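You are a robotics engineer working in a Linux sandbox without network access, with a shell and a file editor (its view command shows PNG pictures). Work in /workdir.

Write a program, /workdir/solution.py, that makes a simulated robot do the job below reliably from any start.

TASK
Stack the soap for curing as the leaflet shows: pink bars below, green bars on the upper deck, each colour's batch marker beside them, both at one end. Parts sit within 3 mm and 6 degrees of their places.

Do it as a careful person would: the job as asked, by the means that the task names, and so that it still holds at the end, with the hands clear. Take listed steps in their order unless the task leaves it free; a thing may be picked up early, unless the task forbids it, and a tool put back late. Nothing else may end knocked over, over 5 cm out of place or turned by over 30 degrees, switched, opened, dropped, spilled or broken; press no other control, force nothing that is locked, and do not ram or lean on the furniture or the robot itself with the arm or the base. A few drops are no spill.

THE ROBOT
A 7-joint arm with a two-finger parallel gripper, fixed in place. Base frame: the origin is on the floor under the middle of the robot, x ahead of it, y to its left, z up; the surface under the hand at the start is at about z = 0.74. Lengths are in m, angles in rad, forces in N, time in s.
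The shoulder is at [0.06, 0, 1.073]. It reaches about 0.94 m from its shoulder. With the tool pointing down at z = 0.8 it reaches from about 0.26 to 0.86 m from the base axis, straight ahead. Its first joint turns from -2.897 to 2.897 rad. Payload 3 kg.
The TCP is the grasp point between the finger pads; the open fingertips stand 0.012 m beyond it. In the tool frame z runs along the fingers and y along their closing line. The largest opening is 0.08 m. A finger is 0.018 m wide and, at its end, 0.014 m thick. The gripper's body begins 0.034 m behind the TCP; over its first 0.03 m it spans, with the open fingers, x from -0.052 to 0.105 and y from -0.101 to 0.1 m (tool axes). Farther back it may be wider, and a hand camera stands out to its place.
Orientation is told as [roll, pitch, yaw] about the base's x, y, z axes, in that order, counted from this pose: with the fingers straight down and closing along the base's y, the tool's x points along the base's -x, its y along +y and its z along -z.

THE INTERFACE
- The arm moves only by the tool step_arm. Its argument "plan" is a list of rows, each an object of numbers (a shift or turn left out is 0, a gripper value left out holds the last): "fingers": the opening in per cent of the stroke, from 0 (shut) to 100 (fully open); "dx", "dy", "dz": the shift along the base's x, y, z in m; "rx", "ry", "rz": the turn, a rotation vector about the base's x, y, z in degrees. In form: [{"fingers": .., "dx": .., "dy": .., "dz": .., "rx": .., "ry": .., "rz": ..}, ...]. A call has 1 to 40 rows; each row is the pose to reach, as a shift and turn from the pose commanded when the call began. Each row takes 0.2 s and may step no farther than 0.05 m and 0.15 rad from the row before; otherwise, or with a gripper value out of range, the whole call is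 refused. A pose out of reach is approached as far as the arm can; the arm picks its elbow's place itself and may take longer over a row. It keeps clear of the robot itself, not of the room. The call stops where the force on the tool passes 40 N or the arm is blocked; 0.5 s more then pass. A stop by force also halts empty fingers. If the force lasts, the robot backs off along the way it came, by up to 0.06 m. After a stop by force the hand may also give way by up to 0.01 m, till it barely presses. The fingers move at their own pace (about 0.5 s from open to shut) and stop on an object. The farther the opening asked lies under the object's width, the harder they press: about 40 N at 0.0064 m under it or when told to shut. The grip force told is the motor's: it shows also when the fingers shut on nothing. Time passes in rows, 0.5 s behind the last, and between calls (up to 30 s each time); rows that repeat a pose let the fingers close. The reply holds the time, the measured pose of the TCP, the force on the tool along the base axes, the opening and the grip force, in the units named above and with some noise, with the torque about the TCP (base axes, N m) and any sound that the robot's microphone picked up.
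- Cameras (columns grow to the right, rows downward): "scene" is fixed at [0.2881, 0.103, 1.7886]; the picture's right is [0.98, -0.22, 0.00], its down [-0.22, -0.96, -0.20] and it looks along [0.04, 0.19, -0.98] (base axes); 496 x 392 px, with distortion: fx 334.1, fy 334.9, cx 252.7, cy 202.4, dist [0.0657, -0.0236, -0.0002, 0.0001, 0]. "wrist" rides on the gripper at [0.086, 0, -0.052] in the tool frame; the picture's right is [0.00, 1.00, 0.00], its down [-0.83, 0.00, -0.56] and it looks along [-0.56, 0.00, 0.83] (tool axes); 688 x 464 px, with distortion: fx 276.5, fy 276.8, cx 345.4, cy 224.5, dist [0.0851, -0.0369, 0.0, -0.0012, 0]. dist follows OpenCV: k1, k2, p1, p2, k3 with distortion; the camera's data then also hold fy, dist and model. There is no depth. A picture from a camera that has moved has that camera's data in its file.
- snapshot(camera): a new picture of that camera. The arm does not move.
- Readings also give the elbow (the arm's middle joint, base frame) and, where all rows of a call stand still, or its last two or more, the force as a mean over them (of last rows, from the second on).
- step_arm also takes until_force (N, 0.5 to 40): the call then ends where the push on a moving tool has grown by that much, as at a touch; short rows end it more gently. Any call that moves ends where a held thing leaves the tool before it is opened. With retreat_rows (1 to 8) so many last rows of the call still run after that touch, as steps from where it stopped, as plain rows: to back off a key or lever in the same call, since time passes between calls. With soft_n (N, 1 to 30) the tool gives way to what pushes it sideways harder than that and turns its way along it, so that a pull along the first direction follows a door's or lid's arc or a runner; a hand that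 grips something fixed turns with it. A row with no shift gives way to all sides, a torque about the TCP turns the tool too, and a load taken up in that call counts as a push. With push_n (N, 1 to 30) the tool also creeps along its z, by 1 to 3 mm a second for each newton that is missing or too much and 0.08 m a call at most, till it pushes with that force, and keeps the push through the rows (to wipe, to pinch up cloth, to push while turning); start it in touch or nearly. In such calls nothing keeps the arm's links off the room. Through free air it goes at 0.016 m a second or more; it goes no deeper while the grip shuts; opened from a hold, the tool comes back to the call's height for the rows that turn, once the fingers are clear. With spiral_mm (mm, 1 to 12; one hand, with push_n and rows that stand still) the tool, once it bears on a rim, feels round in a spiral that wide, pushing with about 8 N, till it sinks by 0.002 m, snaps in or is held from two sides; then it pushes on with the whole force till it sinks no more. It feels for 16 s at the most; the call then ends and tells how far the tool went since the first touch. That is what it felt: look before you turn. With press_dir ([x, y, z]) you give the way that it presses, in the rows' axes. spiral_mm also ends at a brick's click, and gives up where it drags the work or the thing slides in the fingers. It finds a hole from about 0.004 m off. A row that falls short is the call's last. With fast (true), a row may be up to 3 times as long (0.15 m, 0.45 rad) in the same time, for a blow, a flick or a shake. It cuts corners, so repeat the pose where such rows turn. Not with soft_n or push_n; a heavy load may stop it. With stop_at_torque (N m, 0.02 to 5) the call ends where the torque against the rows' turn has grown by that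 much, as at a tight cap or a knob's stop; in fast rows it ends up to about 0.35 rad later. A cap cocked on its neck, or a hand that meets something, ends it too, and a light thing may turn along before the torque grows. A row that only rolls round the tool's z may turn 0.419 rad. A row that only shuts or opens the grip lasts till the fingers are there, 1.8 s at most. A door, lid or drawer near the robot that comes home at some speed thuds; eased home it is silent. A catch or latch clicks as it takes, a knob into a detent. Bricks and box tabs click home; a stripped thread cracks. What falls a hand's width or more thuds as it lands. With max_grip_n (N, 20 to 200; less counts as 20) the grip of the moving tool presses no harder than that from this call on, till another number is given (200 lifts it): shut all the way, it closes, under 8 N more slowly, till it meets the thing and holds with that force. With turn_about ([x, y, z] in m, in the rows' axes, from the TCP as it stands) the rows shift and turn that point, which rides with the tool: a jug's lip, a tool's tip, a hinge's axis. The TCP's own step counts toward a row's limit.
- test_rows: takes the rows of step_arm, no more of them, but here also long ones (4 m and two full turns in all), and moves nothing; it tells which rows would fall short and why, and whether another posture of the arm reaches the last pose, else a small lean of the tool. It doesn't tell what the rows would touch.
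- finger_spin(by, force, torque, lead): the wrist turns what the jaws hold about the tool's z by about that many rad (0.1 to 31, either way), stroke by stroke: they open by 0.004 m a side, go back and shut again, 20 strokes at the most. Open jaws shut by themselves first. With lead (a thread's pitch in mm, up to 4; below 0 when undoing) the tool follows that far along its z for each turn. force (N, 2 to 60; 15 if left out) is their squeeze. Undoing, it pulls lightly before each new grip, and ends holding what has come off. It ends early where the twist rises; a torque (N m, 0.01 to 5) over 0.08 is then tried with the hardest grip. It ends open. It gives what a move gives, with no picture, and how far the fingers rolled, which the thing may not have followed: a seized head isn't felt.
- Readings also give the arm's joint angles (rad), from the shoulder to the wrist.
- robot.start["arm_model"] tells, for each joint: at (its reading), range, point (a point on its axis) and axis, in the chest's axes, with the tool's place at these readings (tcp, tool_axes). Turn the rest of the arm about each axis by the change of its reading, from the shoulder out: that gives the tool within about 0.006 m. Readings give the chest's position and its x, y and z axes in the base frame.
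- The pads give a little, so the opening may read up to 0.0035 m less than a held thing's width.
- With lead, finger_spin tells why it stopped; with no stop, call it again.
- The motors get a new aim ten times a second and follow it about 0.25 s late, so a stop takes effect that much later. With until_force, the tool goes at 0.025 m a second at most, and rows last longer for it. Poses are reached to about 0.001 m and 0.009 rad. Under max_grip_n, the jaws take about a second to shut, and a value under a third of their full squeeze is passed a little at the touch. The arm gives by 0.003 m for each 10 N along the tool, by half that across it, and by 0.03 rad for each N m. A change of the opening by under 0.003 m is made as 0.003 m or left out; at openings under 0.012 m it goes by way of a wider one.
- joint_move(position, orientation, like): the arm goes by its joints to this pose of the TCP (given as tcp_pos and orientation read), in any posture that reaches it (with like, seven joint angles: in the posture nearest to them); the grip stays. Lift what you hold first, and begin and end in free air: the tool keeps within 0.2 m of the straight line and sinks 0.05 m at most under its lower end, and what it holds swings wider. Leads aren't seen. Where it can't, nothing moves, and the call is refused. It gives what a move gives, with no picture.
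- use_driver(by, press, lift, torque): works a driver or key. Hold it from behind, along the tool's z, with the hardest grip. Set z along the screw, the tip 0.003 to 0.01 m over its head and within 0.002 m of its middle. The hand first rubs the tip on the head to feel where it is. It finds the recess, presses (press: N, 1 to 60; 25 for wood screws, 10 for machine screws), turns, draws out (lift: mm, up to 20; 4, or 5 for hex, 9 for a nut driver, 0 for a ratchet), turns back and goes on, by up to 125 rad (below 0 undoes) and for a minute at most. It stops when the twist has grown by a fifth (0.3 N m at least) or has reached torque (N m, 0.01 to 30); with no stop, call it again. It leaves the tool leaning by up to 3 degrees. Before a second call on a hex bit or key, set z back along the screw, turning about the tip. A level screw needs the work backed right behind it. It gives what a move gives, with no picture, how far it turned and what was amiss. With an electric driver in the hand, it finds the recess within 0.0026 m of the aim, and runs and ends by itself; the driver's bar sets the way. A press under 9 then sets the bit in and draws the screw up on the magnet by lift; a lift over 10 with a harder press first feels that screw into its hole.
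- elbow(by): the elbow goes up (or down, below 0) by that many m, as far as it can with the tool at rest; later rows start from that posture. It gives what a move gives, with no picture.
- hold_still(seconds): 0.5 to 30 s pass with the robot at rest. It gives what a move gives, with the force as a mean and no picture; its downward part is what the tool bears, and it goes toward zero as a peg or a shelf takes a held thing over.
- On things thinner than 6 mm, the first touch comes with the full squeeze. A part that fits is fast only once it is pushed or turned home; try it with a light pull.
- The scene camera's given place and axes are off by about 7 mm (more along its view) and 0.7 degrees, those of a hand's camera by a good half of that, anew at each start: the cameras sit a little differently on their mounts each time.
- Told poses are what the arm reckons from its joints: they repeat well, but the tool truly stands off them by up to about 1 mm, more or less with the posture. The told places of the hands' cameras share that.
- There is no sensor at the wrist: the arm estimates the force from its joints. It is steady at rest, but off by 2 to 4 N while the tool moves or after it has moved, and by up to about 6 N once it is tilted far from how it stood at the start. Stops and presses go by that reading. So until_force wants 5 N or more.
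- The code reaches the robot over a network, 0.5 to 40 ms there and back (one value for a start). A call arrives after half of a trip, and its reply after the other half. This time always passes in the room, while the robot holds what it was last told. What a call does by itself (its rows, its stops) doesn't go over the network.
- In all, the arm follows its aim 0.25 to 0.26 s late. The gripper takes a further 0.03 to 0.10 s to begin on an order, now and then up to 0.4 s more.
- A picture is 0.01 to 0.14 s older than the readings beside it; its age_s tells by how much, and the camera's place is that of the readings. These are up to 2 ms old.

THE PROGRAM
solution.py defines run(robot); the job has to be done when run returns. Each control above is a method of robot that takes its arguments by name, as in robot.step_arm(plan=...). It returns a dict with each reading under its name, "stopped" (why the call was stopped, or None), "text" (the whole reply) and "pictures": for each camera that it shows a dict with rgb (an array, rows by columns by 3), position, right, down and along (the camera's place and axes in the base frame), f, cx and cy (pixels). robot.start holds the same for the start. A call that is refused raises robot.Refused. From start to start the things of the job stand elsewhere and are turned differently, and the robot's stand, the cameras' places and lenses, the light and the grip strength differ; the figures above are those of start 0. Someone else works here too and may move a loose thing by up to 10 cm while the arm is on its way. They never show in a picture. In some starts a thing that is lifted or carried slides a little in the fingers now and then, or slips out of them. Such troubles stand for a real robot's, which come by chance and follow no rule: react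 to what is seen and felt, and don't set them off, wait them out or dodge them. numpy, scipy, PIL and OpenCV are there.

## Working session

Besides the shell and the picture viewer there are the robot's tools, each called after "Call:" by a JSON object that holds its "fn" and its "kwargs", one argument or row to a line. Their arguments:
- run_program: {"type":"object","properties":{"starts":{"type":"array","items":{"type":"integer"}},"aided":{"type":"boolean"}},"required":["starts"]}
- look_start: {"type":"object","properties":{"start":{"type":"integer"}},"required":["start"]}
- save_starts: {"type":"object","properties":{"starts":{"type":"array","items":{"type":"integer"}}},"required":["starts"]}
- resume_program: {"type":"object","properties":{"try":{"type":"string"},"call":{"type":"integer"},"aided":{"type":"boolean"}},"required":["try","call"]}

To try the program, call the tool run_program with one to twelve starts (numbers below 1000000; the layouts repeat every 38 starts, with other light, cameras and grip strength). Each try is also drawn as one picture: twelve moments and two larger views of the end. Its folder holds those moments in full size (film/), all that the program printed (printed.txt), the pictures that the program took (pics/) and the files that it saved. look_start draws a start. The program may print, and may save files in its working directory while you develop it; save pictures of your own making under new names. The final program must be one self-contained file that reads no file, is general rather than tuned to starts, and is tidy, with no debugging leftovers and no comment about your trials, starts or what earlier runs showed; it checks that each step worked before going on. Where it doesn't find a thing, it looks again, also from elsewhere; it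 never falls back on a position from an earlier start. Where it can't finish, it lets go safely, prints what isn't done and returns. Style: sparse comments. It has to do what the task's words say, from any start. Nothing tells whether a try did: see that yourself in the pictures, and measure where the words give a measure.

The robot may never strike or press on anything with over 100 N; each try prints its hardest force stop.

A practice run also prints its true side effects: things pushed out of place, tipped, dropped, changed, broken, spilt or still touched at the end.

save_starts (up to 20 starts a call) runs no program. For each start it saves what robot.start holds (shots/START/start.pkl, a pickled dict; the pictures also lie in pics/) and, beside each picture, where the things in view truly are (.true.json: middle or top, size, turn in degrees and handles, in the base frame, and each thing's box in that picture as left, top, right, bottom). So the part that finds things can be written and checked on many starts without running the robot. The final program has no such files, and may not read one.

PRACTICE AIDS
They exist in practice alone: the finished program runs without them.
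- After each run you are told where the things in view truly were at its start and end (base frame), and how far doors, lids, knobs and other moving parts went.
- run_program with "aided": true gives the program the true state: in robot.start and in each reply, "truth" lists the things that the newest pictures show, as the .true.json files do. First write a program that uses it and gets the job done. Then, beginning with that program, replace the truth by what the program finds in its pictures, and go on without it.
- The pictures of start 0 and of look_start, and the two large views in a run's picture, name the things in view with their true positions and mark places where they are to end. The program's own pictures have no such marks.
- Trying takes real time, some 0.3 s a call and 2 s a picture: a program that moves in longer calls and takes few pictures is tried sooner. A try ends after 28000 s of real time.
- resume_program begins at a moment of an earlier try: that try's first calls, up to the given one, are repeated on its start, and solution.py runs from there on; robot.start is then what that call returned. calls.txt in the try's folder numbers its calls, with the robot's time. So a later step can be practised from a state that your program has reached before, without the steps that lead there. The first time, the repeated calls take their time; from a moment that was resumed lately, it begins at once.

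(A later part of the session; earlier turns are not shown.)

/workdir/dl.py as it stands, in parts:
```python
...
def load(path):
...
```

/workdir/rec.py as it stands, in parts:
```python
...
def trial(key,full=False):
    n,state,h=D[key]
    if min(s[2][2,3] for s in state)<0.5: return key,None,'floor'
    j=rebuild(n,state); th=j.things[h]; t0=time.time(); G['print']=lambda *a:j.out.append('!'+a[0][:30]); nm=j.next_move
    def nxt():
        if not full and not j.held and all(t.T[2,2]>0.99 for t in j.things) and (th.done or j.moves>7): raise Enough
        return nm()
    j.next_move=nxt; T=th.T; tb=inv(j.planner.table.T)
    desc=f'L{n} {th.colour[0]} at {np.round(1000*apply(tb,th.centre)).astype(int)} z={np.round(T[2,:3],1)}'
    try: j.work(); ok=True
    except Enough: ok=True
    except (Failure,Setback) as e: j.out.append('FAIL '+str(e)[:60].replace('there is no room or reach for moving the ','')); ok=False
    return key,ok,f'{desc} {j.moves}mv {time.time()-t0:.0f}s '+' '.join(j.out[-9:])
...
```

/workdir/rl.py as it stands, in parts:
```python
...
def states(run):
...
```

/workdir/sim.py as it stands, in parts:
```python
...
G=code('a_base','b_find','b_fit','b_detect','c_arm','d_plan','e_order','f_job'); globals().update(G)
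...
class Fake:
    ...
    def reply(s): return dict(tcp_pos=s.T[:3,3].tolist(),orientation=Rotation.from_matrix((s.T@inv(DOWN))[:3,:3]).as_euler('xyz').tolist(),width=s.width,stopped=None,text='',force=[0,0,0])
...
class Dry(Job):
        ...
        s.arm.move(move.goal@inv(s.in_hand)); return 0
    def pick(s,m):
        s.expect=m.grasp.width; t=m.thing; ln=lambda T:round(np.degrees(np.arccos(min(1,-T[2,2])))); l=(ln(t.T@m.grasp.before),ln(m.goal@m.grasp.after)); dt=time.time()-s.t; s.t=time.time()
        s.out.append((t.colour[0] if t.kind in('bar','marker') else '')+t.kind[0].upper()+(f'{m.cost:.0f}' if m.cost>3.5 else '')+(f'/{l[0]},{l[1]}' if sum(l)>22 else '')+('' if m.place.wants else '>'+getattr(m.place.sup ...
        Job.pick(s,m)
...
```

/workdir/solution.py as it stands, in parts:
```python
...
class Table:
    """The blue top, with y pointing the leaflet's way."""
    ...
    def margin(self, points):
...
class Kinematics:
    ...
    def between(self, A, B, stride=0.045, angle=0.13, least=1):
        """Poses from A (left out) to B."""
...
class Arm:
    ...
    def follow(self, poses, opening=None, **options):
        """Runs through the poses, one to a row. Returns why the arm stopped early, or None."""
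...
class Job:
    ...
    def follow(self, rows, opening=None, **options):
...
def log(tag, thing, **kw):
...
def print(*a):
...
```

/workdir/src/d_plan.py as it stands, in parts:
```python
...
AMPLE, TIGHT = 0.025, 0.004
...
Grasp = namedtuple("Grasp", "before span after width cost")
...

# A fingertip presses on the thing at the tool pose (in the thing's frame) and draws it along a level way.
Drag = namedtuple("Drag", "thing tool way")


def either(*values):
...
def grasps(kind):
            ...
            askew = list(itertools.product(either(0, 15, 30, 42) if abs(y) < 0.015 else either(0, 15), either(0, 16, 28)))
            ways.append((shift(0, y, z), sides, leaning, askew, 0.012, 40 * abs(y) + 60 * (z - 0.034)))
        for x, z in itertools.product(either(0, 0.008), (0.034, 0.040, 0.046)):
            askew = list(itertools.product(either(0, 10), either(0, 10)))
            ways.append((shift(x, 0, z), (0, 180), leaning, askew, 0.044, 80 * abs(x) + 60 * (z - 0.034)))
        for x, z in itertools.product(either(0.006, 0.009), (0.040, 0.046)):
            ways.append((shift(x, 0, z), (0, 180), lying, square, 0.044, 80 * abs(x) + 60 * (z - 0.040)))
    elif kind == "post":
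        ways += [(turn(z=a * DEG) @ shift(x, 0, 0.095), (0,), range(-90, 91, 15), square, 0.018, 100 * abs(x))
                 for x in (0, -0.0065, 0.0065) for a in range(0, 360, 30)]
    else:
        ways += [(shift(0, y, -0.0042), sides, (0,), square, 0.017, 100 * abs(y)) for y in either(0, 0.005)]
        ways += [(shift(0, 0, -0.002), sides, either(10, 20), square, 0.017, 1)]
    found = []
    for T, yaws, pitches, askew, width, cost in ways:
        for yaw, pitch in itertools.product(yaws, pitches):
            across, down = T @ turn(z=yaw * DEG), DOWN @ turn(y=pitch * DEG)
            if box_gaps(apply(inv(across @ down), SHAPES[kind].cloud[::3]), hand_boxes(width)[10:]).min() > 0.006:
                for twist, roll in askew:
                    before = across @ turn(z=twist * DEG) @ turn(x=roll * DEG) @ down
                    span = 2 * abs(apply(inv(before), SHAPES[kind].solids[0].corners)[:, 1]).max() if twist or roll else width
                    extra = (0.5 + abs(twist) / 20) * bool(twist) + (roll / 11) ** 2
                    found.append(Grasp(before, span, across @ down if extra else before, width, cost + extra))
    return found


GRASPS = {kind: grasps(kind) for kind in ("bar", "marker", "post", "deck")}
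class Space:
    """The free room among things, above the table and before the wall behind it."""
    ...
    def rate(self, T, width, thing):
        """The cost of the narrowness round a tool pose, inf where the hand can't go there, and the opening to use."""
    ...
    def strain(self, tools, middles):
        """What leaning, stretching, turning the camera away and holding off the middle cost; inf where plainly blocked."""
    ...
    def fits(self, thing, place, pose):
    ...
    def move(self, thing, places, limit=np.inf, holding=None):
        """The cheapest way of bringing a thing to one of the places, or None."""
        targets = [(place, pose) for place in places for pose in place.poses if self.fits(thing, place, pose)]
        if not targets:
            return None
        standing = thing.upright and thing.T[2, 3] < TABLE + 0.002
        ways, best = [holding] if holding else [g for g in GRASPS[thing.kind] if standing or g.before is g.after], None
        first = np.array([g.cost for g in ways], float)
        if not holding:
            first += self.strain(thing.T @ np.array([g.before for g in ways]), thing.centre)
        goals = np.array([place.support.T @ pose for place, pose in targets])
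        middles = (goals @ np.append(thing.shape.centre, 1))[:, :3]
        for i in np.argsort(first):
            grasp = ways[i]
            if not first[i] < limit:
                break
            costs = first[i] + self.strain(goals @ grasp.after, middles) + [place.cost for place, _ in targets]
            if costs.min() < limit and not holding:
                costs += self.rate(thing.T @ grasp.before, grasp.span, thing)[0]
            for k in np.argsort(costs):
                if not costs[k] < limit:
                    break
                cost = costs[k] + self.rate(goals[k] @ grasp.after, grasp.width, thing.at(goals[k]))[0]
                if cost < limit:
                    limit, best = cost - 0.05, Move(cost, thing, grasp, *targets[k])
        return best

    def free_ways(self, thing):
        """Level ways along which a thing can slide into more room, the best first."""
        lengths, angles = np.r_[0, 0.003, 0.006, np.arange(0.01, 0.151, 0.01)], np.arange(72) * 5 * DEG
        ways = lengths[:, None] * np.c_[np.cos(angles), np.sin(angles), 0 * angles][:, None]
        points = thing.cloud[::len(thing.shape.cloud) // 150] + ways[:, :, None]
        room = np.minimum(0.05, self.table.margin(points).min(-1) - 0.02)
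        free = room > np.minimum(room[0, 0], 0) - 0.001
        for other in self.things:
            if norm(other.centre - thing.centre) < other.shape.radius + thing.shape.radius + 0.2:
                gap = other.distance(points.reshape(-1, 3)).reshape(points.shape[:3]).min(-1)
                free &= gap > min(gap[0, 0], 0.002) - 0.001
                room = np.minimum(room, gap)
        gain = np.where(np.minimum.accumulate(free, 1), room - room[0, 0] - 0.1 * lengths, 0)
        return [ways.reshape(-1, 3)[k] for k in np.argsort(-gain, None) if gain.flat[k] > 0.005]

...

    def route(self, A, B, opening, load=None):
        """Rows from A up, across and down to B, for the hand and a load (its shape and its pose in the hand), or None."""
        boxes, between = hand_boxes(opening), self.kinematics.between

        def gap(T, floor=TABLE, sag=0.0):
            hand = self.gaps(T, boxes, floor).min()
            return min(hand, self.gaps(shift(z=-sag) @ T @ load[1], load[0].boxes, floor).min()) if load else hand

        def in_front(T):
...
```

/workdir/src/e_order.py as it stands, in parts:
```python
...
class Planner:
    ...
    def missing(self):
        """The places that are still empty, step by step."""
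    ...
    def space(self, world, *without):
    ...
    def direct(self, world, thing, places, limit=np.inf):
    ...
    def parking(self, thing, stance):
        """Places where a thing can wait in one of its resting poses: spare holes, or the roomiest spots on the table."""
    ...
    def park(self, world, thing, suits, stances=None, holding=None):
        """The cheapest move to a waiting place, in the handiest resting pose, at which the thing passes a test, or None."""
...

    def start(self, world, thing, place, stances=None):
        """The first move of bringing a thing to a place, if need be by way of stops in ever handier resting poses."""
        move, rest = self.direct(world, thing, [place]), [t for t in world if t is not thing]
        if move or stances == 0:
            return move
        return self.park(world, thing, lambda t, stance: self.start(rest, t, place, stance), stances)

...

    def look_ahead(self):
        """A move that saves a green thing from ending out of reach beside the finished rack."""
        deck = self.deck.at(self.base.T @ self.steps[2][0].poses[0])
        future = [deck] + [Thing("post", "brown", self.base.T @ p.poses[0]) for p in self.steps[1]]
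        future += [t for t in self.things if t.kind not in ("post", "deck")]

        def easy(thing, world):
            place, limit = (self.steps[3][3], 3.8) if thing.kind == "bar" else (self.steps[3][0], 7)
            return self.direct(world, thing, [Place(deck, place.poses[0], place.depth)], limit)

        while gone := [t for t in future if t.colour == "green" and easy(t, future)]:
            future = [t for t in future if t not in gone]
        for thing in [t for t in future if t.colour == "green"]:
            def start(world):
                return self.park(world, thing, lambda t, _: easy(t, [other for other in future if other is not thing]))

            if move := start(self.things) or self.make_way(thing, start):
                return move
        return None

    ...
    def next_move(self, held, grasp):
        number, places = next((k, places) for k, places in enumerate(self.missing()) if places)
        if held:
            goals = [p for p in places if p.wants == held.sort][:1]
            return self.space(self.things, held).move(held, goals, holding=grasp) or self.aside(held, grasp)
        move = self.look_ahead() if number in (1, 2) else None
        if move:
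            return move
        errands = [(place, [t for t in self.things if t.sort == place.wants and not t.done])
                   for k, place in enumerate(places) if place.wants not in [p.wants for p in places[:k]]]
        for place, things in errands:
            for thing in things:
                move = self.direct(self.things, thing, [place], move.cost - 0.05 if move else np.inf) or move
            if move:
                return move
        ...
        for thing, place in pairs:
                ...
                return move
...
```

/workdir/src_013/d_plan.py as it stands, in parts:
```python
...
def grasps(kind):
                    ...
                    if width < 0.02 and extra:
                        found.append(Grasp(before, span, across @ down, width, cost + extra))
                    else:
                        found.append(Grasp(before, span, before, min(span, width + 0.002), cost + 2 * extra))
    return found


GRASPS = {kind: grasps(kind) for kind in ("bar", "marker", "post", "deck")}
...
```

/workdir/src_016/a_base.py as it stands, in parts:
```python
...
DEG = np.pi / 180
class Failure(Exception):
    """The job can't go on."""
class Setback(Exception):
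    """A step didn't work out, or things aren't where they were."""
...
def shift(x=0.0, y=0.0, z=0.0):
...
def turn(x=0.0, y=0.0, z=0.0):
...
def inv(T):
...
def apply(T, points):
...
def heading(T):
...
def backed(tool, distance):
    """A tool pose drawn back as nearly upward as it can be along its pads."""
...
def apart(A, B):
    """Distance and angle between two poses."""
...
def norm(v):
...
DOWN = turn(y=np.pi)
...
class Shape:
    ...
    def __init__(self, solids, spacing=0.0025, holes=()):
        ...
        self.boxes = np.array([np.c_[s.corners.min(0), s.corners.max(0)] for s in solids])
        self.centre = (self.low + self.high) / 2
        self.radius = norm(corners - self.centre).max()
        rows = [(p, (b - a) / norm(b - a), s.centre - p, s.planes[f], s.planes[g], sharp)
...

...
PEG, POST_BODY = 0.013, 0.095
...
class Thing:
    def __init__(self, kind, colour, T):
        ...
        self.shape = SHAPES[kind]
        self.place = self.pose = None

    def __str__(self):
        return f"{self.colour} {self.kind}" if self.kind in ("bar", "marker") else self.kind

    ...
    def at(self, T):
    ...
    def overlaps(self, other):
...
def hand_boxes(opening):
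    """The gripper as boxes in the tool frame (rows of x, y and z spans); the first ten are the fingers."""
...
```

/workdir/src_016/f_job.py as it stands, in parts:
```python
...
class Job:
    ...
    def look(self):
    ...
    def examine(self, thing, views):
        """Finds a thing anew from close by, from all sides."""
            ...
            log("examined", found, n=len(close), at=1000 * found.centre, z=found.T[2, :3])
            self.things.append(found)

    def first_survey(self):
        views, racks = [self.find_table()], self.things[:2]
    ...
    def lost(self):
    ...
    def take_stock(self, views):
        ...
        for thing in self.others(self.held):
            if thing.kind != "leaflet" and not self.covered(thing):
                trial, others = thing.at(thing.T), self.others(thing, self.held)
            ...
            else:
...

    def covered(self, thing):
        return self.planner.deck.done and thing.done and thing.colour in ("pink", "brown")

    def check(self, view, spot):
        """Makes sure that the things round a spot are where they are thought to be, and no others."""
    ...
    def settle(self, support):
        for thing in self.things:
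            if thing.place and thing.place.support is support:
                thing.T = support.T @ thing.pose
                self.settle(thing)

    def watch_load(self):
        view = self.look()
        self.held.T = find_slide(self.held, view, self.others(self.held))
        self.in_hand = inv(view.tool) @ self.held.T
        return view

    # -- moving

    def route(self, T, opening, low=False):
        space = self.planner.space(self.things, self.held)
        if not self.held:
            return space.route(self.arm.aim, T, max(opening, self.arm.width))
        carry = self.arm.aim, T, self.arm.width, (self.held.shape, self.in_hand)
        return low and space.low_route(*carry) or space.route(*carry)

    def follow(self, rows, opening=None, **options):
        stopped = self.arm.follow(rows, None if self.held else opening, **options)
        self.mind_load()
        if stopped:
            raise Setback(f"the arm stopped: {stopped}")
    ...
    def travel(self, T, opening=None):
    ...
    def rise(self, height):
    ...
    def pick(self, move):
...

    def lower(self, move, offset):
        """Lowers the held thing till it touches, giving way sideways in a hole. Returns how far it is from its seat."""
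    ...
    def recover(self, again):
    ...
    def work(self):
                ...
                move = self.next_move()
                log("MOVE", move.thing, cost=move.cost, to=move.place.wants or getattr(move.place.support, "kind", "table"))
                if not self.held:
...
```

```bash
cd /workdir; python - <<'E'
p='/workdir/src/d_plan.py'; s=open(p).read()
a=s.index("    def free_ways(self, thing):"); b=s.index("    def route(self, A, B, opening, load=None):")
s=s[:a]+'''    def can_take(self, thing):
        ways = [g for g in GRASPS[thing.kind] if g.span == g.width]
        tools = thing.T @ np.array([g.before for g in ways])
        return any(self.rate(tools[i], ways[i].width, thing)[0] < np.inf for i in cheapest(self.strain(tools, thing.centre)))

    def gains(self, thing, ways):
        """The room that a thing gains by sliding along each row of ways, which begin at nought; -1 where it is blocked."""
        points = thing.cloud[::len(thing.shape.cloud) // 150] + ways[:, :, None]
        room = np.minimum(0.05, self.table.margin(points).min(-1) - 0.01)
        free = room > min(room[0, 0], 0) - 0.001
        for other in self.things:
            if norm(other.centre - thing.centre) < other.shape.radius + thing.shape.radius + 0.2:
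                gap = (abs(apply(inv(other.T), points) - other.shape.centre) - other.shape.half).max(-1).min(-1)
                free &= gap > min(gap[0, 0], 0.002) - 0.001
                room = np.minimum(room, gap)
        return np.where(np.minimum.accumulate(free, 1), room - room[0, 0], -1)

    def sweeps(self, T, way):
        """Whether the shut hand can come down to a tool pose, go along a level way and leave again."""
        end, shut = shift(*way) @ T, hand_boxes(0)
        poses = self.kinematics.between(end, T, 0.012) + [backed(P, rise) for P in (T, end) for rise in (0, 0.02, 0.04, 0.06)]
        gaps = (self.gaps(P, shut) for P in poses)
        return all(g[:10].min() > 0.0015 and g[10:].min() > TIGHT for g in gaps) and all(map(self.reaches, (T, end, backed(T, 0.06))))

    def drag(self, thing):
        """The handiest way of drawing a lying thing to where it can be taken, or None."""
        cloud, half = thing.cloud, thing.shape.half
        long = thing.T[:3, half.argmax()]
        spots = [thing.centre + k * half.max() * long for k in either(0, 0.3, 0.6)]
        spots = [(*p[:2], cloud[norm((cloud - p)[:, :2]) < 0.012, 2].max(initial=p[2])) for p in spots]
        tips = [(0, x, 0) for x in either(0, 0.006)] + [(0, 0, y) for y in either(0.009)]
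        tips += [(pitch, -0.009 * np.sign(pitch), 0) for pitch in either(15, 30, 45)]
        tools = np.array([shift(*p) @ turn(z=np.arctan2(long[1], long[0]) + yaw * DEG) @ DOWN @ turn(y=pitch * DEG) @ shift(-x, -y, -0.012)
                          for p in spots for yaw in ALL_ROUND for pitch, x, y in tips])
        tools = list(itertools.islice((T for T in tools[cheapest(self.strain(tools, thing.centre))] if self.sweeps(T, np.zeros(3))), 20))
        lengths, angles = np.r_[0, 0.003, 0.006, np.arange(0.01, 0.171, 0.01)], np.arange(72) * 5 * DEG
        ways = lengths[:, None] * np.c_[np.cos(angles), np.sin(angles), 0 * angles][:, None]
        gains = self.gains(thing, ways)
        worth = np.where(gains > 0.004, gains - 0.1 * lengths, -1)
        for _ in range(12):
            if not tools or worth.max() == -1:
                break
            way = ways.reshape(-1, 3)[worth.argmax()]
            worth[norm(ways - way) < 0.015] = -1
            T = next((T for T in tools if self.sweeps(T, way)), None)
            if T is not None and self.can_take(thing.at(shift(*way) @ thing.T)):
                return Drag(thing, inv(thing.T) @ T, way)
        return None

    def allows(self, move):
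        thing, there = move.thing, move.thing.at(move.goal)
        if isinstance(move, Drag):
            gain = self.gains(thing, np.linspace(0, move.way, 20)[None])[0, -1]
            return gain > 0.004 and self.sweeps(thing.T @ move.tool, move.way) and self.can_take(there)
        grasp = move.grasp
        return (self.fits(thing, move.place, move.pose) and self.rate(thing.T @ grasp.before, grasp.span, thing)[0] < np.inf
                and self.rate(move.goal @ grasp.after, grasp.width, there)[0] < np.inf)

'''+s[b:]
s=s.replace('''# A fingertip presses on the thing at the tool pose (in the thing's frame) and draws it along a level way.
Drag = namedtuple("Drag", "thing tool way")

''','''class Drag(namedtuple("Drag", "thing tool way")):
    """The fingertips press on a thing, with the tool's pose given in its frame, and draw it along a level way."""

    @property
    def goal(self):
        return shift(*self.way) @ self.thing.T


def cheapest(costs):
    return np.argsort(costs)[:np.isfinite(costs).sum()]

''')
s=s.replace('''        ways += [(turn(z=a * DEG) @ shift(x, 0, 0.095), (0,), range(-90, 91, 15), square, 0.018, 100 * abs(x))
                 for x in (0, -0.0065, 0.0065) for a in range(0, 360, 30)]
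''','''        ways += [(turn(z=a * DEG) @ shift(x, 0, z), (0,), range(-90, 91, 15), square, 0.018, 100 * abs(x) + 30 * (0.095 - z))
                 for x in either(0, 0.008) for z in (0.095, 0.078, 0.061) for a in ALL_ROUND]
''')
s=s.replace('''found.append(Grasp(before, span, across @ down if extra else before, width, cost + extra))
    return found
''','''found.append(Grasp(before, span, across @ down, width, cost + extra))
    if kind == "post":
        # Either end can become the top.
        found += [g._replace(before=shift(z=2 * PEG + POST_BODY) @ turn(x=np.pi) @ g.before) for g in found]
    return found
''')
s=s.replace("if standing or g.before is g.after], None","if standing or g.span == g.width], None")
s=s.replace('''        for i in np.argsort(first):
            grasp = ways[i]
''','''        for i in cheapest(first):
            grasp = ways[i]
''')
open(p,'w').write(s)

p='/workdir/src/a_base.py'; s=open(p).read()
s=s.replace("        self.centre = (self.low + self.high) / 2\n","        self.centre, self.half = (self.low + self.high) / 2, (self.high - self.low) / 2\n")
s=s.replace("        self.place = self.pose = None\n\n    def __str__","        self.place = self.pose = None\n        self.strayed = False\n\n    def __str__")
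open(p,'w').write(s)

p='/workdir/src/e_order.py'; s=open(p).read()
a=s.index("    def start(self, world"); b=s.index("    def look_ahead")
s=s[:a]+'''    def start(self, world, thing, places, stances=None):
        """The first move of bringing a thing to one of the places, if need be by way of stops in ever handier resting poses."""
        move, rest = self.direct(world, thing, places), [t for t in world if t is not thing]
        if move or stances == 0:
            return move
        move = self.park(world, thing, lambda t, stance: self.start(rest, t, places, stance), stances)
        return move if move or stances or thing.upright else self.space(rest).drag(thing)

    def covered(self, thing):
        return self.deck.done and thing.done and thing.colour in ("pink", "brown")

    def make_way(self, thing, start, undo=False):
        """A move that takes away something that keeps `start`, a function of the world, from finding a move."""
        loose = [t for t in self.things if t.kind in ("bar", "marker", "post") and t is not thing
                 and (not t.done or undo and not self.covered(t))]
        world = [t for t in self.things if t not in loose]
        move, blockers = start(world), []
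        if move is None:
            return None
        for t in sorted(loose, key=lambda t: (not t.done, -norm(t.centre - thing.centre))):
            other = move if self.space(world + [t], thing).allows(move) else start(world + [t])
            if other:
                move, world = other, world + [t]
            else:
                blockers.append(t)

        def out_of_way(t, _):
            return not t.overlaps(thing.at(move.goal)) and self.space(world + [t], thing).allows(move)

        return next(filter(None, (self.park(self.things, t, out_of_way) for t in blockers)), None)

    def retrieve(self, thing, places):
        """A move toward setting up a thing that has fallen over: in its place if that is due, else anywhere."""
        due = [p for p in places if p.wants == thing.sort][:4 if thing.kind == "post" else 1]
        spare = self.parking(thing, 0)
        for place in spare:
            place.cost += 3

        def start(world):
            return self.start(world, thing, due + spare)

        return start(self.things) or self.make_way(thing, start) or self.make_way(thing, start, True)

'''+s[b:]
a=s.index("        move = self.look_ahead() if number"); 
s=s[:a]+'''        for thing in self.things:
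            if thing.strayed and not thing.upright and (move := self.retrieve(thing, places)):
                return move
        if number in (1, 2) and (move := self.look_ahead()):
            return move
        errands = [(place, [t for t in self.things if t.sort == place.wants and not t.done])
                   for k, place in enumerate(places) if place.wants not in [p.wants for p in places[:k]]]
        for place, things in errands:
            move, limit = None, np.inf
            for thing in things:
                carry = 2 * norm(thing.centre - place.point)
                if better := self.direct(self.things, thing, [place], limit - carry):
                    move, limit = better, better.cost + carry
            if move:
                return move
        pairs = [(thing, place) for place, things in errands[::-1] for thing in things]
        for thing, place in pairs:
            if move := self.start(self.things, thing, [place]):
                return move
        for thing, place in pairs:
            if move := self.make_way(thing, lambda world: self.start(world, thing, [place])):
                return move
        raise Failure(f"there is no room or reach for moving the {errands[0][1][0]}")
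'''
open(p,'w').write(s)

p='/workdir/src/f_job.py'; s=open(p).read()
s=s.replace('''    def covered(self, thing):
        return self.planner.deck.done and thing.done and thing.colour in ("pink", "brown")

''','').replace("self.covered(","self.planner.covered(")
s=s.replace('''            self.things.append(found)

    def first_survey''','''            found.strayed = self.begun
            self.things.append(found)

    def first_survey''')
s=s.replace('''    def lower(self, move, offset):''','''    def drag(self, move):
        thing = move.thing
        self.travel(backed(thing.T @ move.tool, 0.06), 0)
        self.check(self.look(), thing.centre)
        T = thing.T @ move.tool
        touched = self.arm.move(backed(T, 0.008), shift(z=-0.006) @ T, until_force=7)
        log("press", thing, touched=bool(touched), dz=1000 * (self.arm.T - T)[2, 3], f=self.arm.reply["force"], way=1000 * move.way)
        if not touched or self.arm.T[2, 3] > T[2, 3] + 0.006:
            self.planner.barred.append(T)
            self.rise(0.06)
            raise Setback(f"the fingers don't get onto the {thing}")
        T = shift(z=-0.002) @ self.arm.T
        self.arm.move(T)
        log("pressed", thing, f=self.arm.reply["force"])
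        self.arm.move(shift(*move.way) @ T, until_force=15)
        thing.T = shift(*(self.arm.T - T)[:2, 3]) @ thing.T
        log("dragged", thing, f=self.arm.reply["force"], at=1000 * thing.centre)
        self.moves += 1
        self.rise(0.06)
        self.examine(thing, [])
        if self.lost():
            raise Setback(f"the {thing} has gone astray")

    def lower(self, move, offset):''')
s=s.replace('''                log("MOVE", move.thing, cost''','''                if isinstance(move, Drag):
                    self.drag(move)
                    continue
                log("MOVE", move.thing, cost''')
open(p,'w').write(s)
E
cat > mkres.py <<'E'
# solution.py that goes on from the state at a snapshot of an earlier try: python mkres.py RUN CALL [survey]
import sys,pickle,base64,zlib,subprocess,numpy as np
run,call=sys.argv[1],int(sys.argv[2]); L=pickle.load(open(f'runs/{run}/log.pkl','rb'))
k=max(i for i,e in enumerate(L[:call+1]) if 'state' in e[2]); s=L[k][2]['state']
st={a:b for a,b in L[0][2].items() if a!='text'}; st['pictures']={'wrist':dict(st['pictures']['wrist'])}; st['pictures']['wrist']['rgb']=None
def plain(o):
    if isinstance(o,np.ndarray): return o.tolist()
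    if isinstance(o,np.generic): return o.item()
    if isinstance(o,dict): return {a:plain(b) for a,b in o.items()}
    if isinstance(o,(list,tuple)): return [plain(b) for b in o]
    return o
subprocess.run(['sh','build.sh'])
open('solution.py','a').write(f'''
_S,_ST={plain(s)!r},{plain(st)!r}
_run2=run
def run(robot):
    class P:
        Refused=robot.Refused; start=_ST
        def __getattr__(s,n): return getattr(robot,n)
    _ST['pictures']['wrist']['rgb']=np.zeros((464,688,3),np.uint8)
    _run2(P())
def _first(self):
    self.arm.reply=self.robot.hold_still(seconds=0.5); self.arm.aim=self.arm.T
    self.cast,self.fix=np.float32(_S['cast']),np.array(_S['fix']); self.things+=[Thing(k,c,np.array(T)) for k,c,T,_ in _S['things']]
    table=Table.__new__(Table); table.T=np.array(_S['table']); self.planner=Planner(self.things,table,self.kinematics)
    for t,e in zip(self.things,_S['things']):
        if e[3]: t.place,t.pose=min(((p,q) for ps in self.planner.steps for p in ps if p.wants==t.sort for q in p.poses),key=lambda a:sum(apart(a[0].support.T@a[1],t.T)*np.array([1,0.01])))
    self.begun=True
    if _S['held'] is not None: del self.things[_S['held']]
    {'self.recover(False)' if len(sys.argv)>3 else 'pass'}
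    for t in self.things: t.strayed=not t.upright
Job.first_survey=_first
''')
print('state from call',k)
E
cat > t52.py <<'E'
from sim import *
from rl import states
def revive(run,k=None):
    L,S=states(run); k=k or max(S); s=S[k][0]['state']; W=[Thing(*t[:3]) for t in s['things']]; table=Table.__new__(Table); table.T=s['table']
    A=shift(*apply(table.T,(0,-0.1,0.33)))@turn(z=heading(table.T)+np.pi/2)@DOWN
    j=Dry(W,table,L[0][2],A)
    for t,e in zip(W,s['things']):
        if e[3]: t.place,t.pose=min(((p,q) for ps in j.planner.steps for p in ps if p.wants==t.sort for q in p.poses),key=lambda a:sum(apart(a[0].support.T@a[1],t.T)*np.array([1,0.01])))
        t.strayed=not t.upright
    return j
if __name__=='__main__':
  for run in sys.argv[1:]:
    j=revive(run); G['print']=lambda *a:j.out.append('!'+a[0][:30]); t0=time.time()
    try: j.work()
    except Failure as e: j.out.append('FAIL '+str(e))
    print(run,time.time()-t0,' '.join(j.out))
E
python - <<'E'
p='/workdir/sim.py'; s=open(p).read()
s=s.replace("    def pick(s,m):\n","    def drag(s,m):\n        s.expect=0; dt=time.time()-s.t; s.t=time.time(); s.out.append(f'DRAG{1000*norm(m.way):.0f}({dt:.0f}s)'); s.travel(backed(m.thing.T@m.tool,0.06),0); s.arm.move(m.goal@m.tool); m.thing.T=m.goal; s.moves+=1; s.rise(0.06)\n    def pick(s,m):\n")
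open(p,'w').write(s)
p='/workdir/rec.py'; s=open(p).read()
s=s.replace("th=j.things[h];","th=j.things[h]; th.strayed=True;")
open(p,'w').write(s)
E
export OMP_NUM_THREADS=1 OPENBLAS_NUM_THREADS=1; python t52.py 016_start86 & python t52.py 016_start82 014_start47; wait
```

```text
016_start86 24.190413236618042 FAIL there is no room or reach for moving the post
016_start82 21.218995809555054 gB>table(9s) DRAG80(2s) pM8/20,20>table pM12/25,70>deck pM P P P P D gM gB gB gB gB gB gB
014_start47 15.02631163597107 gB>table gM>holder DRAG90(1s) P8/45,45 D gM/25,25 gB gB gB gB gB gB5/15,15
```

```bash
cd /workdir; cat > t53.py <<'E'
from t52 import *
j=revive('016_start86'); P=j.planner; th=[t for t in j.things if not t.upright and t.kind=='post'][0]
B=inv(P.base.T)
for t in j.things:
    if norm(t.centre-th.centre)<0.35: print(t,np.round(1000*apply(B,t.centre)),round(np.degrees(heading(B@t.T))),t.done)
print(np.round(B@th.T,3))
w=[t for t in j.things if t.kind not in('bar','marker','post')]
sp=P.space(w); print('bare',sp.drag(th), sp.can_take(th))
lengths, angles = np.r_[0, 0.003, 0.006, np.arange(0.01, 0.171, 0.01)], np.arange(72) * 5 * DEG
ways = lengths[:, None] * np.c_[np.cos(angles), np.sin(angles), 0 * angles][:, None]
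g=sp.gains(th,ways); print(np.round(1000*g.max(1))); print((g>-1).sum(1))
for o in w: print(o,np.round(1000*(abs(apply(inv(o.T), th.cloud) - o.shape.centre) - o.shape.half).max(-1).min(-1),1))
E
python t53.py
```

```text
base [ 0.  0. -9.] 0 False
deck [  25. -188.  -19.] -10 False
leaflet [-41. 181. 105.] 5 False
pink bar [115.   0.  26.] 180 True
post [-157.   40.   47.] 90 True
pink bar [69.  0. 26.] 180 True
post [-157.  -40.   47.] 90 True
pink bar [-115.    0.   26.] 180 True
pink bar [23.  0. 26.] 180 True
pink bar [-23.   0.  26.] 180 True
pink bar [-69.   0.  26.] 180 True
pink marker [157.   0.  12.] 180 True
holder [-271.    6.  -20.] -175 False
green bar [-208.  -79.    6.] -176 False
green bar [-334.  -85.    6.] 173 False
green bar [-250. -241.    6.] -170 False
post [-188.   10.  -19.] 99 False
[[-0.    -0.986 -0.164 -0.178]
 [ 0.    -0.164  0.986 -0.049]
 [-1.     0.     0.    -0.019]
 [ 0.     0.     0.     1.   ]]
bare Drag(thing=<Thing object at 0x7f1cbc44f950>, tool=array([[ 6.12323400e-17,  5.06463785e-34,  1.00000000e+00,
        -2.10540000e-02],
       [ 1.55809755e-17,  1.00000000e+00, -2.06327278e-33,
         9.00000000e-03],
       [-1.00000000e+00, -1.70318772e-18,  6.12323400e-17,
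         6.05000000e-02],
       [ 0.00000000e+00,  0.00000000e+00,  0.00000000e+00,
         1.00000000e+00]]), way=array([-1.40000000e-01,  1.71450552e-17,  0.00000000e+00])) False
[ 0.  0.  0.  0.  0.  0.  0.  0.  0.  0.  0.  0.  0.  1.  1.  1.  1.  0.
  0.  0.  0.  0.  1.  1.  1.  1.  1.  1.  1.  2.  1.  1.  1.  1.  1.  0.
 12.  0.  0.  0.  0.  0.  0.  0.  0.  0.  0.  0.  0.  0.  0.  0.  0.  0.
  0.  0.  0.  0.  0.  0.  0.  0.  0.  0.  0.  0.  0.  0.  0.  0.  0.  0.]
[ 1  1  1  1  1  1  1  1  1  1  1  1  1  2  2  2  2  2  2  2  2  2  2  2
  2  2  2  2  2  2  3  3  3  4  4  4 20  2  2  1  1  1  1  1  1  1  1  1
  1  1  1  1  1  1  1  1  1  1  1  1  1  1  1  1  1  1  1  1  1  1  1  1]
base 0.1
deck 49.0
leaflet -0.8
holder 384.7
holder 3.8
```

```bash
cd /workdir; cat > t53.py <<'E'
from t52 import *
j=revive('016_start86'); P=j.planner; th=[t for t in j.things if not t.upright and t.kind=='post'][0]
B=inv(P.base.T); nm=lambda t:f'{t}{np.round(1000*apply(B,t.centre)[:2])}'
_p=Planner.park
def park(s,world,thing,*a,**k):
    m=_p(s,world,thing,*a,**k)
    if thing is not th and thing.kind!='post' or thing.done: print('park',nm(thing),m and m.cost)
    return m
Planner.park=park
_d=Space.drag
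def drag(s,t):
    d=_d(s,t); print('drag',len(s.things),nm(s.things[-1]),d and np.round(d.way,3)); return d
Space.drag=drag
print(P.retrieve(th,P.missing()[1]))
E
python t53.py | cut -c1-150
```

```text
drag 22 green bar[-250. -241.] None
drag 15 holder[-271.    6.] None
drag 5 holder[-271.    6.] [-0.14  0.    0.  ]
drag 6 post[157.  40.] [-0.14  0.    0.  ]
drag 7 pink marker[157.   0.] [-0.14  0.    0.  ]
drag 8 pink bar[115.   0.] [-0.14  0.    0.  ]
drag 9 pink bar[69.  0.] [-0.14  0.    0.  ]
drag 10 pink bar[23.  0.] [-0.14  0.    0.  ]
drag 11 pink bar[-23.   0.] [-0.14  0.    0.  ]
drag 12 pink bar[-69.   0.] [-0.14  0.    0.  ]
drag 13 post[-157.  -40.] None
drag 13 pink bar[-115.    0.] [-0.14  0.    0.  ]
drag 14 post[-157.   40.] None
drag 14 green bar[ 359. -173.] [-0.14  0.    0.  ]
drag 15 green marker[343. 108.] [-0.14  0.    0.  ]
drag 16 green bar[ 243. -218.] [-0.14  0.    0.  ]
drag 17 green bar[283. -71.] [-0.14  0.    0.  ]
drag 18 green bar[-250. -241.] [-0.14  0.    0.  ]
drag 19 green bar[-334.  -85.] [-0.14  0.    0.  ]
drag 20 green bar[-208.  -79.] None
park post[-157.  -40.] None
park post[-157.   40.] None
park green bar[-208.  -79.] None
None
```

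```bash
cd /workdir; cat > t53.py <<'E'
from t52 import *
j=revive('016_start86'); P=j.planner; th=[t for t in j.things if not t.upright and t.kind=='post'][0]
w=[t for t in j.things if t.kind not in('bar','marker','post')]
sp=P.space(w); d=sp.drag(th); ways=np.linspace(0,d.way,20)[None]
print(np.round(1000*sp.gains(th,ways)),sp.sweeps(th.T@d.tool,d.way),sp.can_take(th.at(d.goal)))
for o in w: print(o,np.round(1000*(abs(apply(inv(o.T), th.cloud[::len(th.shape.cloud)//150]+ways[0,:,None]) - o.shape.centre) - o.shape.half).max(-1).min(-1),1))
E
python t53.py | cut -c1-150
```

```text
[[    0.    -1. -1000. -1000. -1000. -1000. -1000. -1000. -1000. -1000.
  -1000. -1000. -1000. -1000. -1000. -1000. -1000. -1000. -1000. -1000.]] True True
base [ 0.7  0.1 -0.5 -0.3  1.   1.8  1.2  1.   2.4  1.8  4.1  3.5  4.1  4.7
  5.3  5.6  7.1 10.4 10.7 17.7]
deck [49.6 46.3 44.4 42.6 40.7 38.9 37.1 35.2 33.4 31.6 29.7 27.9 26.  24.2
 22.4 20.5 18.7 16.8 15.  13.2]
leaflet [  2.5   9.9  17.2  24.6  32.   39.4  46.7  54.1  61.5  68.8  76.2  83.6
  90.9  98.3 105.7 113.  120.4 127.8 135.1 142.5]
holder [385.8 385.8 385.8 385.8 385.8 385.8 385.8 385.9 385.9 385.9 385.9 385.9
 385.9 385.9 385.9 385.9 386.  386.  386.  386. ]
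holder [ 4.   4.   3.5  2.6  2.6  2.6  2.6  2.6  2.6  3.1  5.5  6.3 13.4 20.7
 28.1 35.5 42.8 50.2 57.6 64.9]
```

```bash
cd /workdir; python - <<'E'
p='/workdir/src/d_plan.py'; s=open(p).read()
s=s.replace("free &= gap > min(gap[0, 0], 0.002) - 0.001","free &= gap > min(gap[0, 0] - 0.003, 0.002)")
s=s.replace("lengths, angles = np.r_[0, 0.003, 0.006, np.arange(0.01, 0.171, 0.01)], np.arange(72) * 5 * DEG","lengths, angles = np.arange(0, 0.18, 0.007), np.arange(72) * 5 * DEG")
s=s.replace('''            T = next((T for T in tools if self.sweeps(T, way)), None)
            if T is not None and self.can_take(thing.at(shift(*way) @ thing.T)):
                return Drag(thing, inv(thing.T) @ T, way)
''','''            move = next((Drag(thing, inv(thing.T) @ T, way) for T in tools if self.sweeps(T, way)), None)
            if move and self.allows(move):
                return move
''')
open(p,'w').write(s)
E
export OMP_NUM_THREADS=1 OPENBLAS_NUM_THREADS=1; python t52.py 016_start86; python mkres.py 016_start82 199
```

```text
016_start86 25.247053861618042 P>holder P>holder gB>table DRAG140(1s) P11/15,75 P P D gM/25,25 gB gB gB gB gB gB5/15,15
state from call 199
```

Call:
{"fn": "resume_program", "kwargs": {
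  "try": "016_start82",
  "call": 199
}}

```text
start 82: the program ran to its end; ended at 1311 s after 480 calls; force stops 0; side effects: none; picture: runs/017_start82/film.png
truly, at the start (base frame, m): rack base middle [0.504, 0.511, 0.754], turned -50.0 degrees; upper deck middle [0.36, 0.369, 0.749], turned -53.0 degrees; rack post middle [0.366, 0.694, 0.804], turned 45.0 degrees; rack post middle [0.332, 0.728, 0.804], turned 45.0 degrees; rack post middle [0.687, 0.373, 0.804], turned 45.0 degrees; rack post middle [0.721, 0.339, 0.804], turned 45.0 degrees; pink soap bar middle [0.194, 0.5, 0.773], turned 42.0 degrees; pink soap bar middle [0.118, 0.613, 0.773], turned 26.0 degrees; pink soap bar middle [0.542, 0.159, 0.773], turned 38.0 degrees; pink soap bar middle [0.236, 0.652, 0.773], turned 29.0 degrees; pink soap bar middle [0.619, 0.309, 0.773], turned 50.0 degrees; pink soap bar middle [0.703, 0.208, 0.773], turned 52.0 degrees; pink batch marker middle [0.372, 0.822, 0.765], turned -90.0 degrees; green soap bar middle [0.158, 0.567, 0.773], turned 39.0 degrees; green soap bar middle [0.483, 0.194, 0.773], turned 50.0 degrees; green soap bar middle [0.605, 0.115, 0.773], turned -90.0 degrees
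truly, at the end (base frame, m): rack base middle [0.504, 0.511, 0.754], turned -50.0 degrees; upper deck middle [0.505, 0.511, 0.872], turned -50.0 degrees; rack post middle [0.435, 0.657, 0.815], turned 37.0 degrees; rack post middle [0.373, 0.606, 0.815], turned 24.0 degrees; rack post middle [0.573, 0.364, 0.815], turned 60.0 degrees; pink soap bar middle [0.46, 0.563, 0.793], turned 41.0 degrees; pink soap bar middle [0.49, 0.529, 0.793], turned 40.0 degrees; pink soap bar middle [0.578, 0.421, 0.793], turned 40.0 degrees; pink soap bar middle [0.52, 0.493, 0.793], turned 40.0 degrees; pink soap bar middle [0.43, 0.599, 0.793], turned 39.0 degrees; pink soap bar middle [0.548, 0.458, 0.793], turned 39.0 degrees; green soap bar middle [0.489, 0.53, 0.906], turned 39.0 degrees; green soap bar middle [0.578, 0.421, 0.906], turned 40.0 degrees; green soap bar middle [0.547, 0.458, 0.906], turned -141.0 degrees; green soap bar middle [0.52, 0.492, 0.906], turned 40.0 degrees; green soap bar middle [0.462, 0.563, 0.906], turned -140.0 degrees
[37] ** STOP stopped in row 12: the held thing left the tool; the commanded pose is now the measured one
[37] ** Setback: the green bar slipped out.
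[86] ** Setback: something new is in the way.
[405] ** STOP stopped in row 17: the held thing left the tool; the commanded pose is now the measured one
[405] ** Setback: the green bar slipped out.
[480] ** The stack is complete.
481 calls, 137 pictures, 1293 s, cpu 147 s
```

```bash
cd /workdir; grep -v "stock\|offer\|travel\|locate" runs/017_start82/log.txt | head -90 | cut -c1-170
```

```text
[1] MOVE green bar cost=1.60 to=table
[5] grip green bar width=25.70 off=(0.0 -0.1 0.5) r=(0.0 -0.1 -0.2) lean=0.00 at=(0.0 0.0 45.5)
[9] load green bar first=0.63 sup=0.70 d=(-1.3 0.4 1.1) r=(0.1 0.2 -0.0)
[11] down green bar off=(0.4 0.3 -4.8) r=(-0.1 -0.0 0.0) touched=True short=-0.30 f=(1.0 0.3 0.1)
[14] put green bar sup=0.88 d=(0.1 0.4 0.0) r=(0.0 0.0 0.3)
[17] press pink marker touched=True dz=-0.49 f=(-1.3 0.7 2.5) way=(38.5 -66.7 0.0)
[18] pressed pink marker f=(-2.6 1.6 5.7)
[19] dragged pink marker f=(1.0 1.0 0.2) at=(527.4 311.2 748.3)
[30] examined pink marker n=4 at=(499.7 370.1 747.6) z=(1.0 0.0 -0.1)
[30] MOVE green bar cost=3.08 to=table
[34] grip green bar width=25.70 off=(-0.4 -0.1 -0.3) r=(0.0 -0.1 -0.0) lean=0.00 at=(0.0 0.0 58.5)
[37] ** STOP stopped in row 12: the held thing left the tool; the commanded pose is now the measured one
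[37] ** Setback: the green bar slipped out.
[65] ridges green bar a=0.00 b=2.00
[65] examined green bar n=4 at=(105.5 579.7 772.5) z=(-0.0 -0.0 1.0)
[69] press pink marker touched=True dz=0.23 f=(-0.7 0.1 0.3) way=(90.0 -107.2 0.0)
[70] pressed pink marker f=(-1.5 0.1 3.2)
[71] dragged pink marker f=(0.1 -0.3 0.6) at=(521.1 343.9 747.6)
[82] examined pink marker n=4 at=(517.1 355.3 747.5) z=(1.0 -0.0 -0.1)
[86] ** Setback: something new is in the way.
[109] press pink marker touched=True dz=-0.33 f=(0.1 1.8 1.6) way=(76.5 -91.2 0.0)
[110] pressed pink marker f=(-0.7 2.3 3.7)
[111] dragged pink marker f=(0.5 2.2 -0.5) at=(593.8 263.0 747.5)
[123] examined pink marker n=4 at=(524.8 349.2 748.3) z=(-1.0 0.0 -0.1)
[127] press pink marker touched=True dz=-2.88 f=(1.3 -0.1 0.0) way=(85.8 -72.0 0.0)
[128] pressed pink marker f=(0.0 -0.8 4.1)
[129] dragged pink marker f=(0.8 0.3 0.1) at=(611.4 277.4 748.3)
[141] examined pink marker n=4 at=(528.2 346.9 748.3) z=(-1.0 0.0 -0.1)
[145] press pink marker touched=True dz=-3.31 f=(0.1 2.0 -1.2) way=(67.5 -80.4 0.0)
[146] pressed pink marker f=(-0.8 2.1 1.9)
[147] dragged pink marker f=(-1.1 -0.2 3.3) at=(537.1 334.9 748.3)
[158] examined pink marker n=4 at=(531.2 343.4 748.3) z=(-1.0 0.0 -0.1)
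[162] press pink marker touched=True dz=-3.81 f=(-0.5 0.4 0.2) way=(67.5 -80.4 0.0)
[163] pressed pink marker f=(-1.6 0.7 3.8)
[164] dragged pink marker f=(-0.6 0.0 -1.0) at=(598.7 262.5 748.3)
[175] examined pink marker n=4 at=(544.5 328.2 748.3) z=(-1.0 0.0 -0.1)
[179] press pink marker touched=True dz=-0.29 f=(-0.7 0.0 1.3) way=(54.0 -64.3 0.0)
[180] pressed pink marker f=(-1.6 0.6 4.2)
[181] dragged pink marker f=(0.0 0.3 -0.3) at=(598.2 263.4 748.3)
[192] examined pink marker n=4 at=(549.5 324.6 747.4) z=(1.0 -0.0 -0.1)
[196] press pink marker touched=True dz=0.43 f=(-0.1 0.4 0.9) way=(44.2 -63.1 0.0)
[197] pressed pink marker f=(-1.0 1.1 3.6)
[198] dragged pink marker f=(-0.3 0.2 0.0) at=(593.5 261.2 747.4)
[209] examined pink marker n=4 at=(554.6 320.4 748.3) z=(-1.0 0.0 -0.1)
[212] press pink marker touched=True dz=-0.39 f=(-0.2 -0.2 2.0) way=(40.2 -57.3 0.0)
[213] pressed pink marker f=(-0.4 -0.4 4.8)
[214] dragged pink marker f=(-0.2 0.3 -0.5) at=(594.7 263.0 748.3)
[225] examined pink marker n=4 at=(556.2 318.8 747.4) z=(-1.0 0.0 -0.1)
[229] press pink marker touched=True dz=0.54 f=(-0.4 0.4 1.7) way=(40.2 -57.3 0.0)
[230] pressed pink marker f=(-1.0 1.2 3.9)
[231] dragged pink marker f=(-0.7 0.9 -0.7) at=(596.5 261.0 747.4)
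[242] examined pink marker n=4 at=(559.6 316.1 747.5) z=(-1.0 0.0 -0.1)
[242] MOVE pink marker cost=5.48 to=table
[246] grip pink marker width=43.00 off=(0.1 0.5 0.2) r=(-0.0 0.0 -0.0) lean=0.49 at=(-9.0 0.0 46.0)
[250] load pink marker first=0.78 sup=0.78 d=(-0.4 0.1 -0.8) r=(-0.0 0.8 -0.6)
[252] down pink marker off=(0.0 -0.2 -4.8) r=(-0.1 0.0 -0.2) touched=True short=-1.48 f=(-0.5 0.0 1.7)
[255] put pink marker sup=0.83 d=(-0.1 -0.3 1.2) r=(-0.4 0.0 -0.0)
[255] MOVE pink marker cost=12.15 to=deck
[259] grip pink marker width=43.00 off=(-0.1 -0.4 -0.2) r=(-0.2 -0.1 0.2) lean=25.00 at=(-9.0 0.0 40.0)
[263] load pink marker first=0.79 sup=0.80 d=(0.5 -0.5 2.2) r=(0.0 0.1 0.3)
[265] down pink marker off=(16.7 -0.2 -5.7) r=(-0.2 -0.1 0.3) touched=True short=0.90 f=(1.2 4.0 2.3)
[268] put pink marker sup=0.74 d=(-0.3 0.5 0.0) r=(0.0 0.0 -1.0)
[268] MOVE pink marker cost=0.60 to=('marker', 'pink')
[273] grip pink marker width=43.50 off=(0.1 0.1 -0.5) r=(-0.2 0.0 0.2) lean=10.00 at=(0.0 0.0 34.0)
[277] load pink marker first=0.84 sup=0.92 d=(-0.0 -0.1 0.7) r=(-0.1 -1.0 2.1)
[279] down pink marker off=(3.4 0.1 -17.9) r=(-0.2 0.0 0.2) touched=True short=-0.20 f=(0.4 0.3 1.2)
[282] put pink marker sup=0.67 d=(-1.5 0.8 0.0) r=(0.0 0.0 0.7)
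[282] MOVE post cost=0.01 to=('post', 'brown')
[288] grip post width=17.30 off=(-0.2 -0.2 -0.7) r=(0.1 0.1 0.1) lean=0.00 at=(0.0 0.0 95.0)
[292] load post first=0.70 sup=0.76 d=(-0.1 0.5 0.7) r=(0.4 0.0 -0.0)
[294] down post off=(-0.3 -0.4 -17.9) r=(0.2 0.1 0.3) touched=False short=0.00 f=(0.2 -2.6 7.8)
[297] put post sup=0.80 d=(-0.1 -0.6 0.0) r=(0.0 0.0 2.5)
[297] MOVE post cost=0.03 to=('post', 'brown')
[301] grip post width=17.00 off=(-0.3 -0.5 0.3) r=(-0.0 0.1 -0.1) lean=0.00 at=(0.0 0.0 95.0)
[304] load post first=0.79 sup=0.80 d=(-0.1 0.3 0.7) r=(0.2 0.0 -0.0)
[306] down post off=(0.6 0.3 -18.1) r=(0.1 -0.1 0.1) touched=True short=-0.00 f=(-1.1 -1.4 0.6)
[309] put post sup=0.76 d=(-0.2 -0.1 0.0) r=(0.0 0.0 -0.3)
[309] MOVE post cost=0.00 to=('post', 'brown')
[313] grip post width=17.00 off=(-0.0 -0.0 -0.1) r=(-0.0 -0.1 0.2) lean=0.00 at=(0.0 0.0 95.0)
[316] load post first=0.68 sup=0.68 d=(0.1 0.3 0.4) r=(0.2 0.0 0.0)
[318] down post off=(-0.9 -0.2 -17.9) r=(-0.1 -0.1 -0.3) touched=True short=-0.20 f=(1.1 0.9 0.9)
[321] put post sup=0.82 d=(0.3 -0.0 0.0) r=(0.0 0.0 0.9)
[321] MOVE post cost=0.00 to=('post', 'brown')
[325] grip post width=17.00 off=(-0.3 0.1 0.1) r=(-0.2 -0.3 -0.1) lean=0.00 at=(0.0 0.0 95.0)
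[328] load post first=0.69 sup=0.69 d=(-0.2 -0.0 0.4) r=(-0.0 -0.0 0.0)
[330] down post off=(0.0 0.5 -18.0) r=(0.1 0.3 -0.0) touched=True short=0.00 f=(-0.3 0.5 0.2)
[333] put post sup=0.86 d=(-0.5 0.0 0.0) r=(0.0 0.0 -0.4)
[333] MOVE deck cost=1.70 to=('deck', 'wood')
[337] grip deck width=15.50 off=(-0.1 0.0 -0.3) r=(0.1 0.2 -0.2) lean=0.00 at=(0.0 0.0 -4.2)
[340] load deck first=0.61 sup=0.62 d=(-0.1 0.4 -0.1) r=(0.2 -0.1 -0.1)
```

```bash
cd /workdir; python -c "
import json,glob
print({t['name'] for f in glob.glob('shots/*/pics/*.true.json') for t in json.load(open(f))['things']})"; python mkres.py 016_start82 199; cat >> solution.py <<'E'

def _drag(self, move):
    thing = move.thing
    for push, stride in ((12, 0.004), (25, 0.004), (12, 0.015)):
        self.travel(backed(thing.T @ move.tool, 0.06), 0)
        T = thing.T @ move.tool
        self.arm.move(backed(T, 0.008), shift(z=-0.006) @ T, until_force=7)
        self.arm.follow([self.arm.aim] * 4, push_n=push); self.arm.aim = self.arm.T
        print('pressed', np.round(self.arm.reply['force'], 1), np.round(1000 * self.arm.T[:3, 3], 1), np.round(1000 * thing.centre, 1))
        self.look()
        for k in range(2):
            self.arm.move(shift(*(0.012 * move.way / norm(move.way))) @ self.arm.aim, stride=stride, push_n=push); self.arm.aim = self.arm.T
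            print('moved', np.round(self.arm.reply['force'], 1), np.round(1000 * self.arm.T[:3, 3], 1), self.arm.reply['text'][-150:] * (k == 0 and push == 25))
            self.look()
        self.rise(0.06); old = thing
        self.examine(thing, []); thing = self.things[-1]
        print('now', np.round(1000 * (thing.centre - old.centre), 1))
        move = move._replace(tool=inv(thing.T) @ shift(*(thing.centre - old.centre)) @ T)
    raise Failure('test over')
Job.drag = _drag
E
```

```text
{'green soap bar', 'rack base', 'upper deck', 'pink soap bar', 'pink batch marker', 'rack post'}
state from call 199
```

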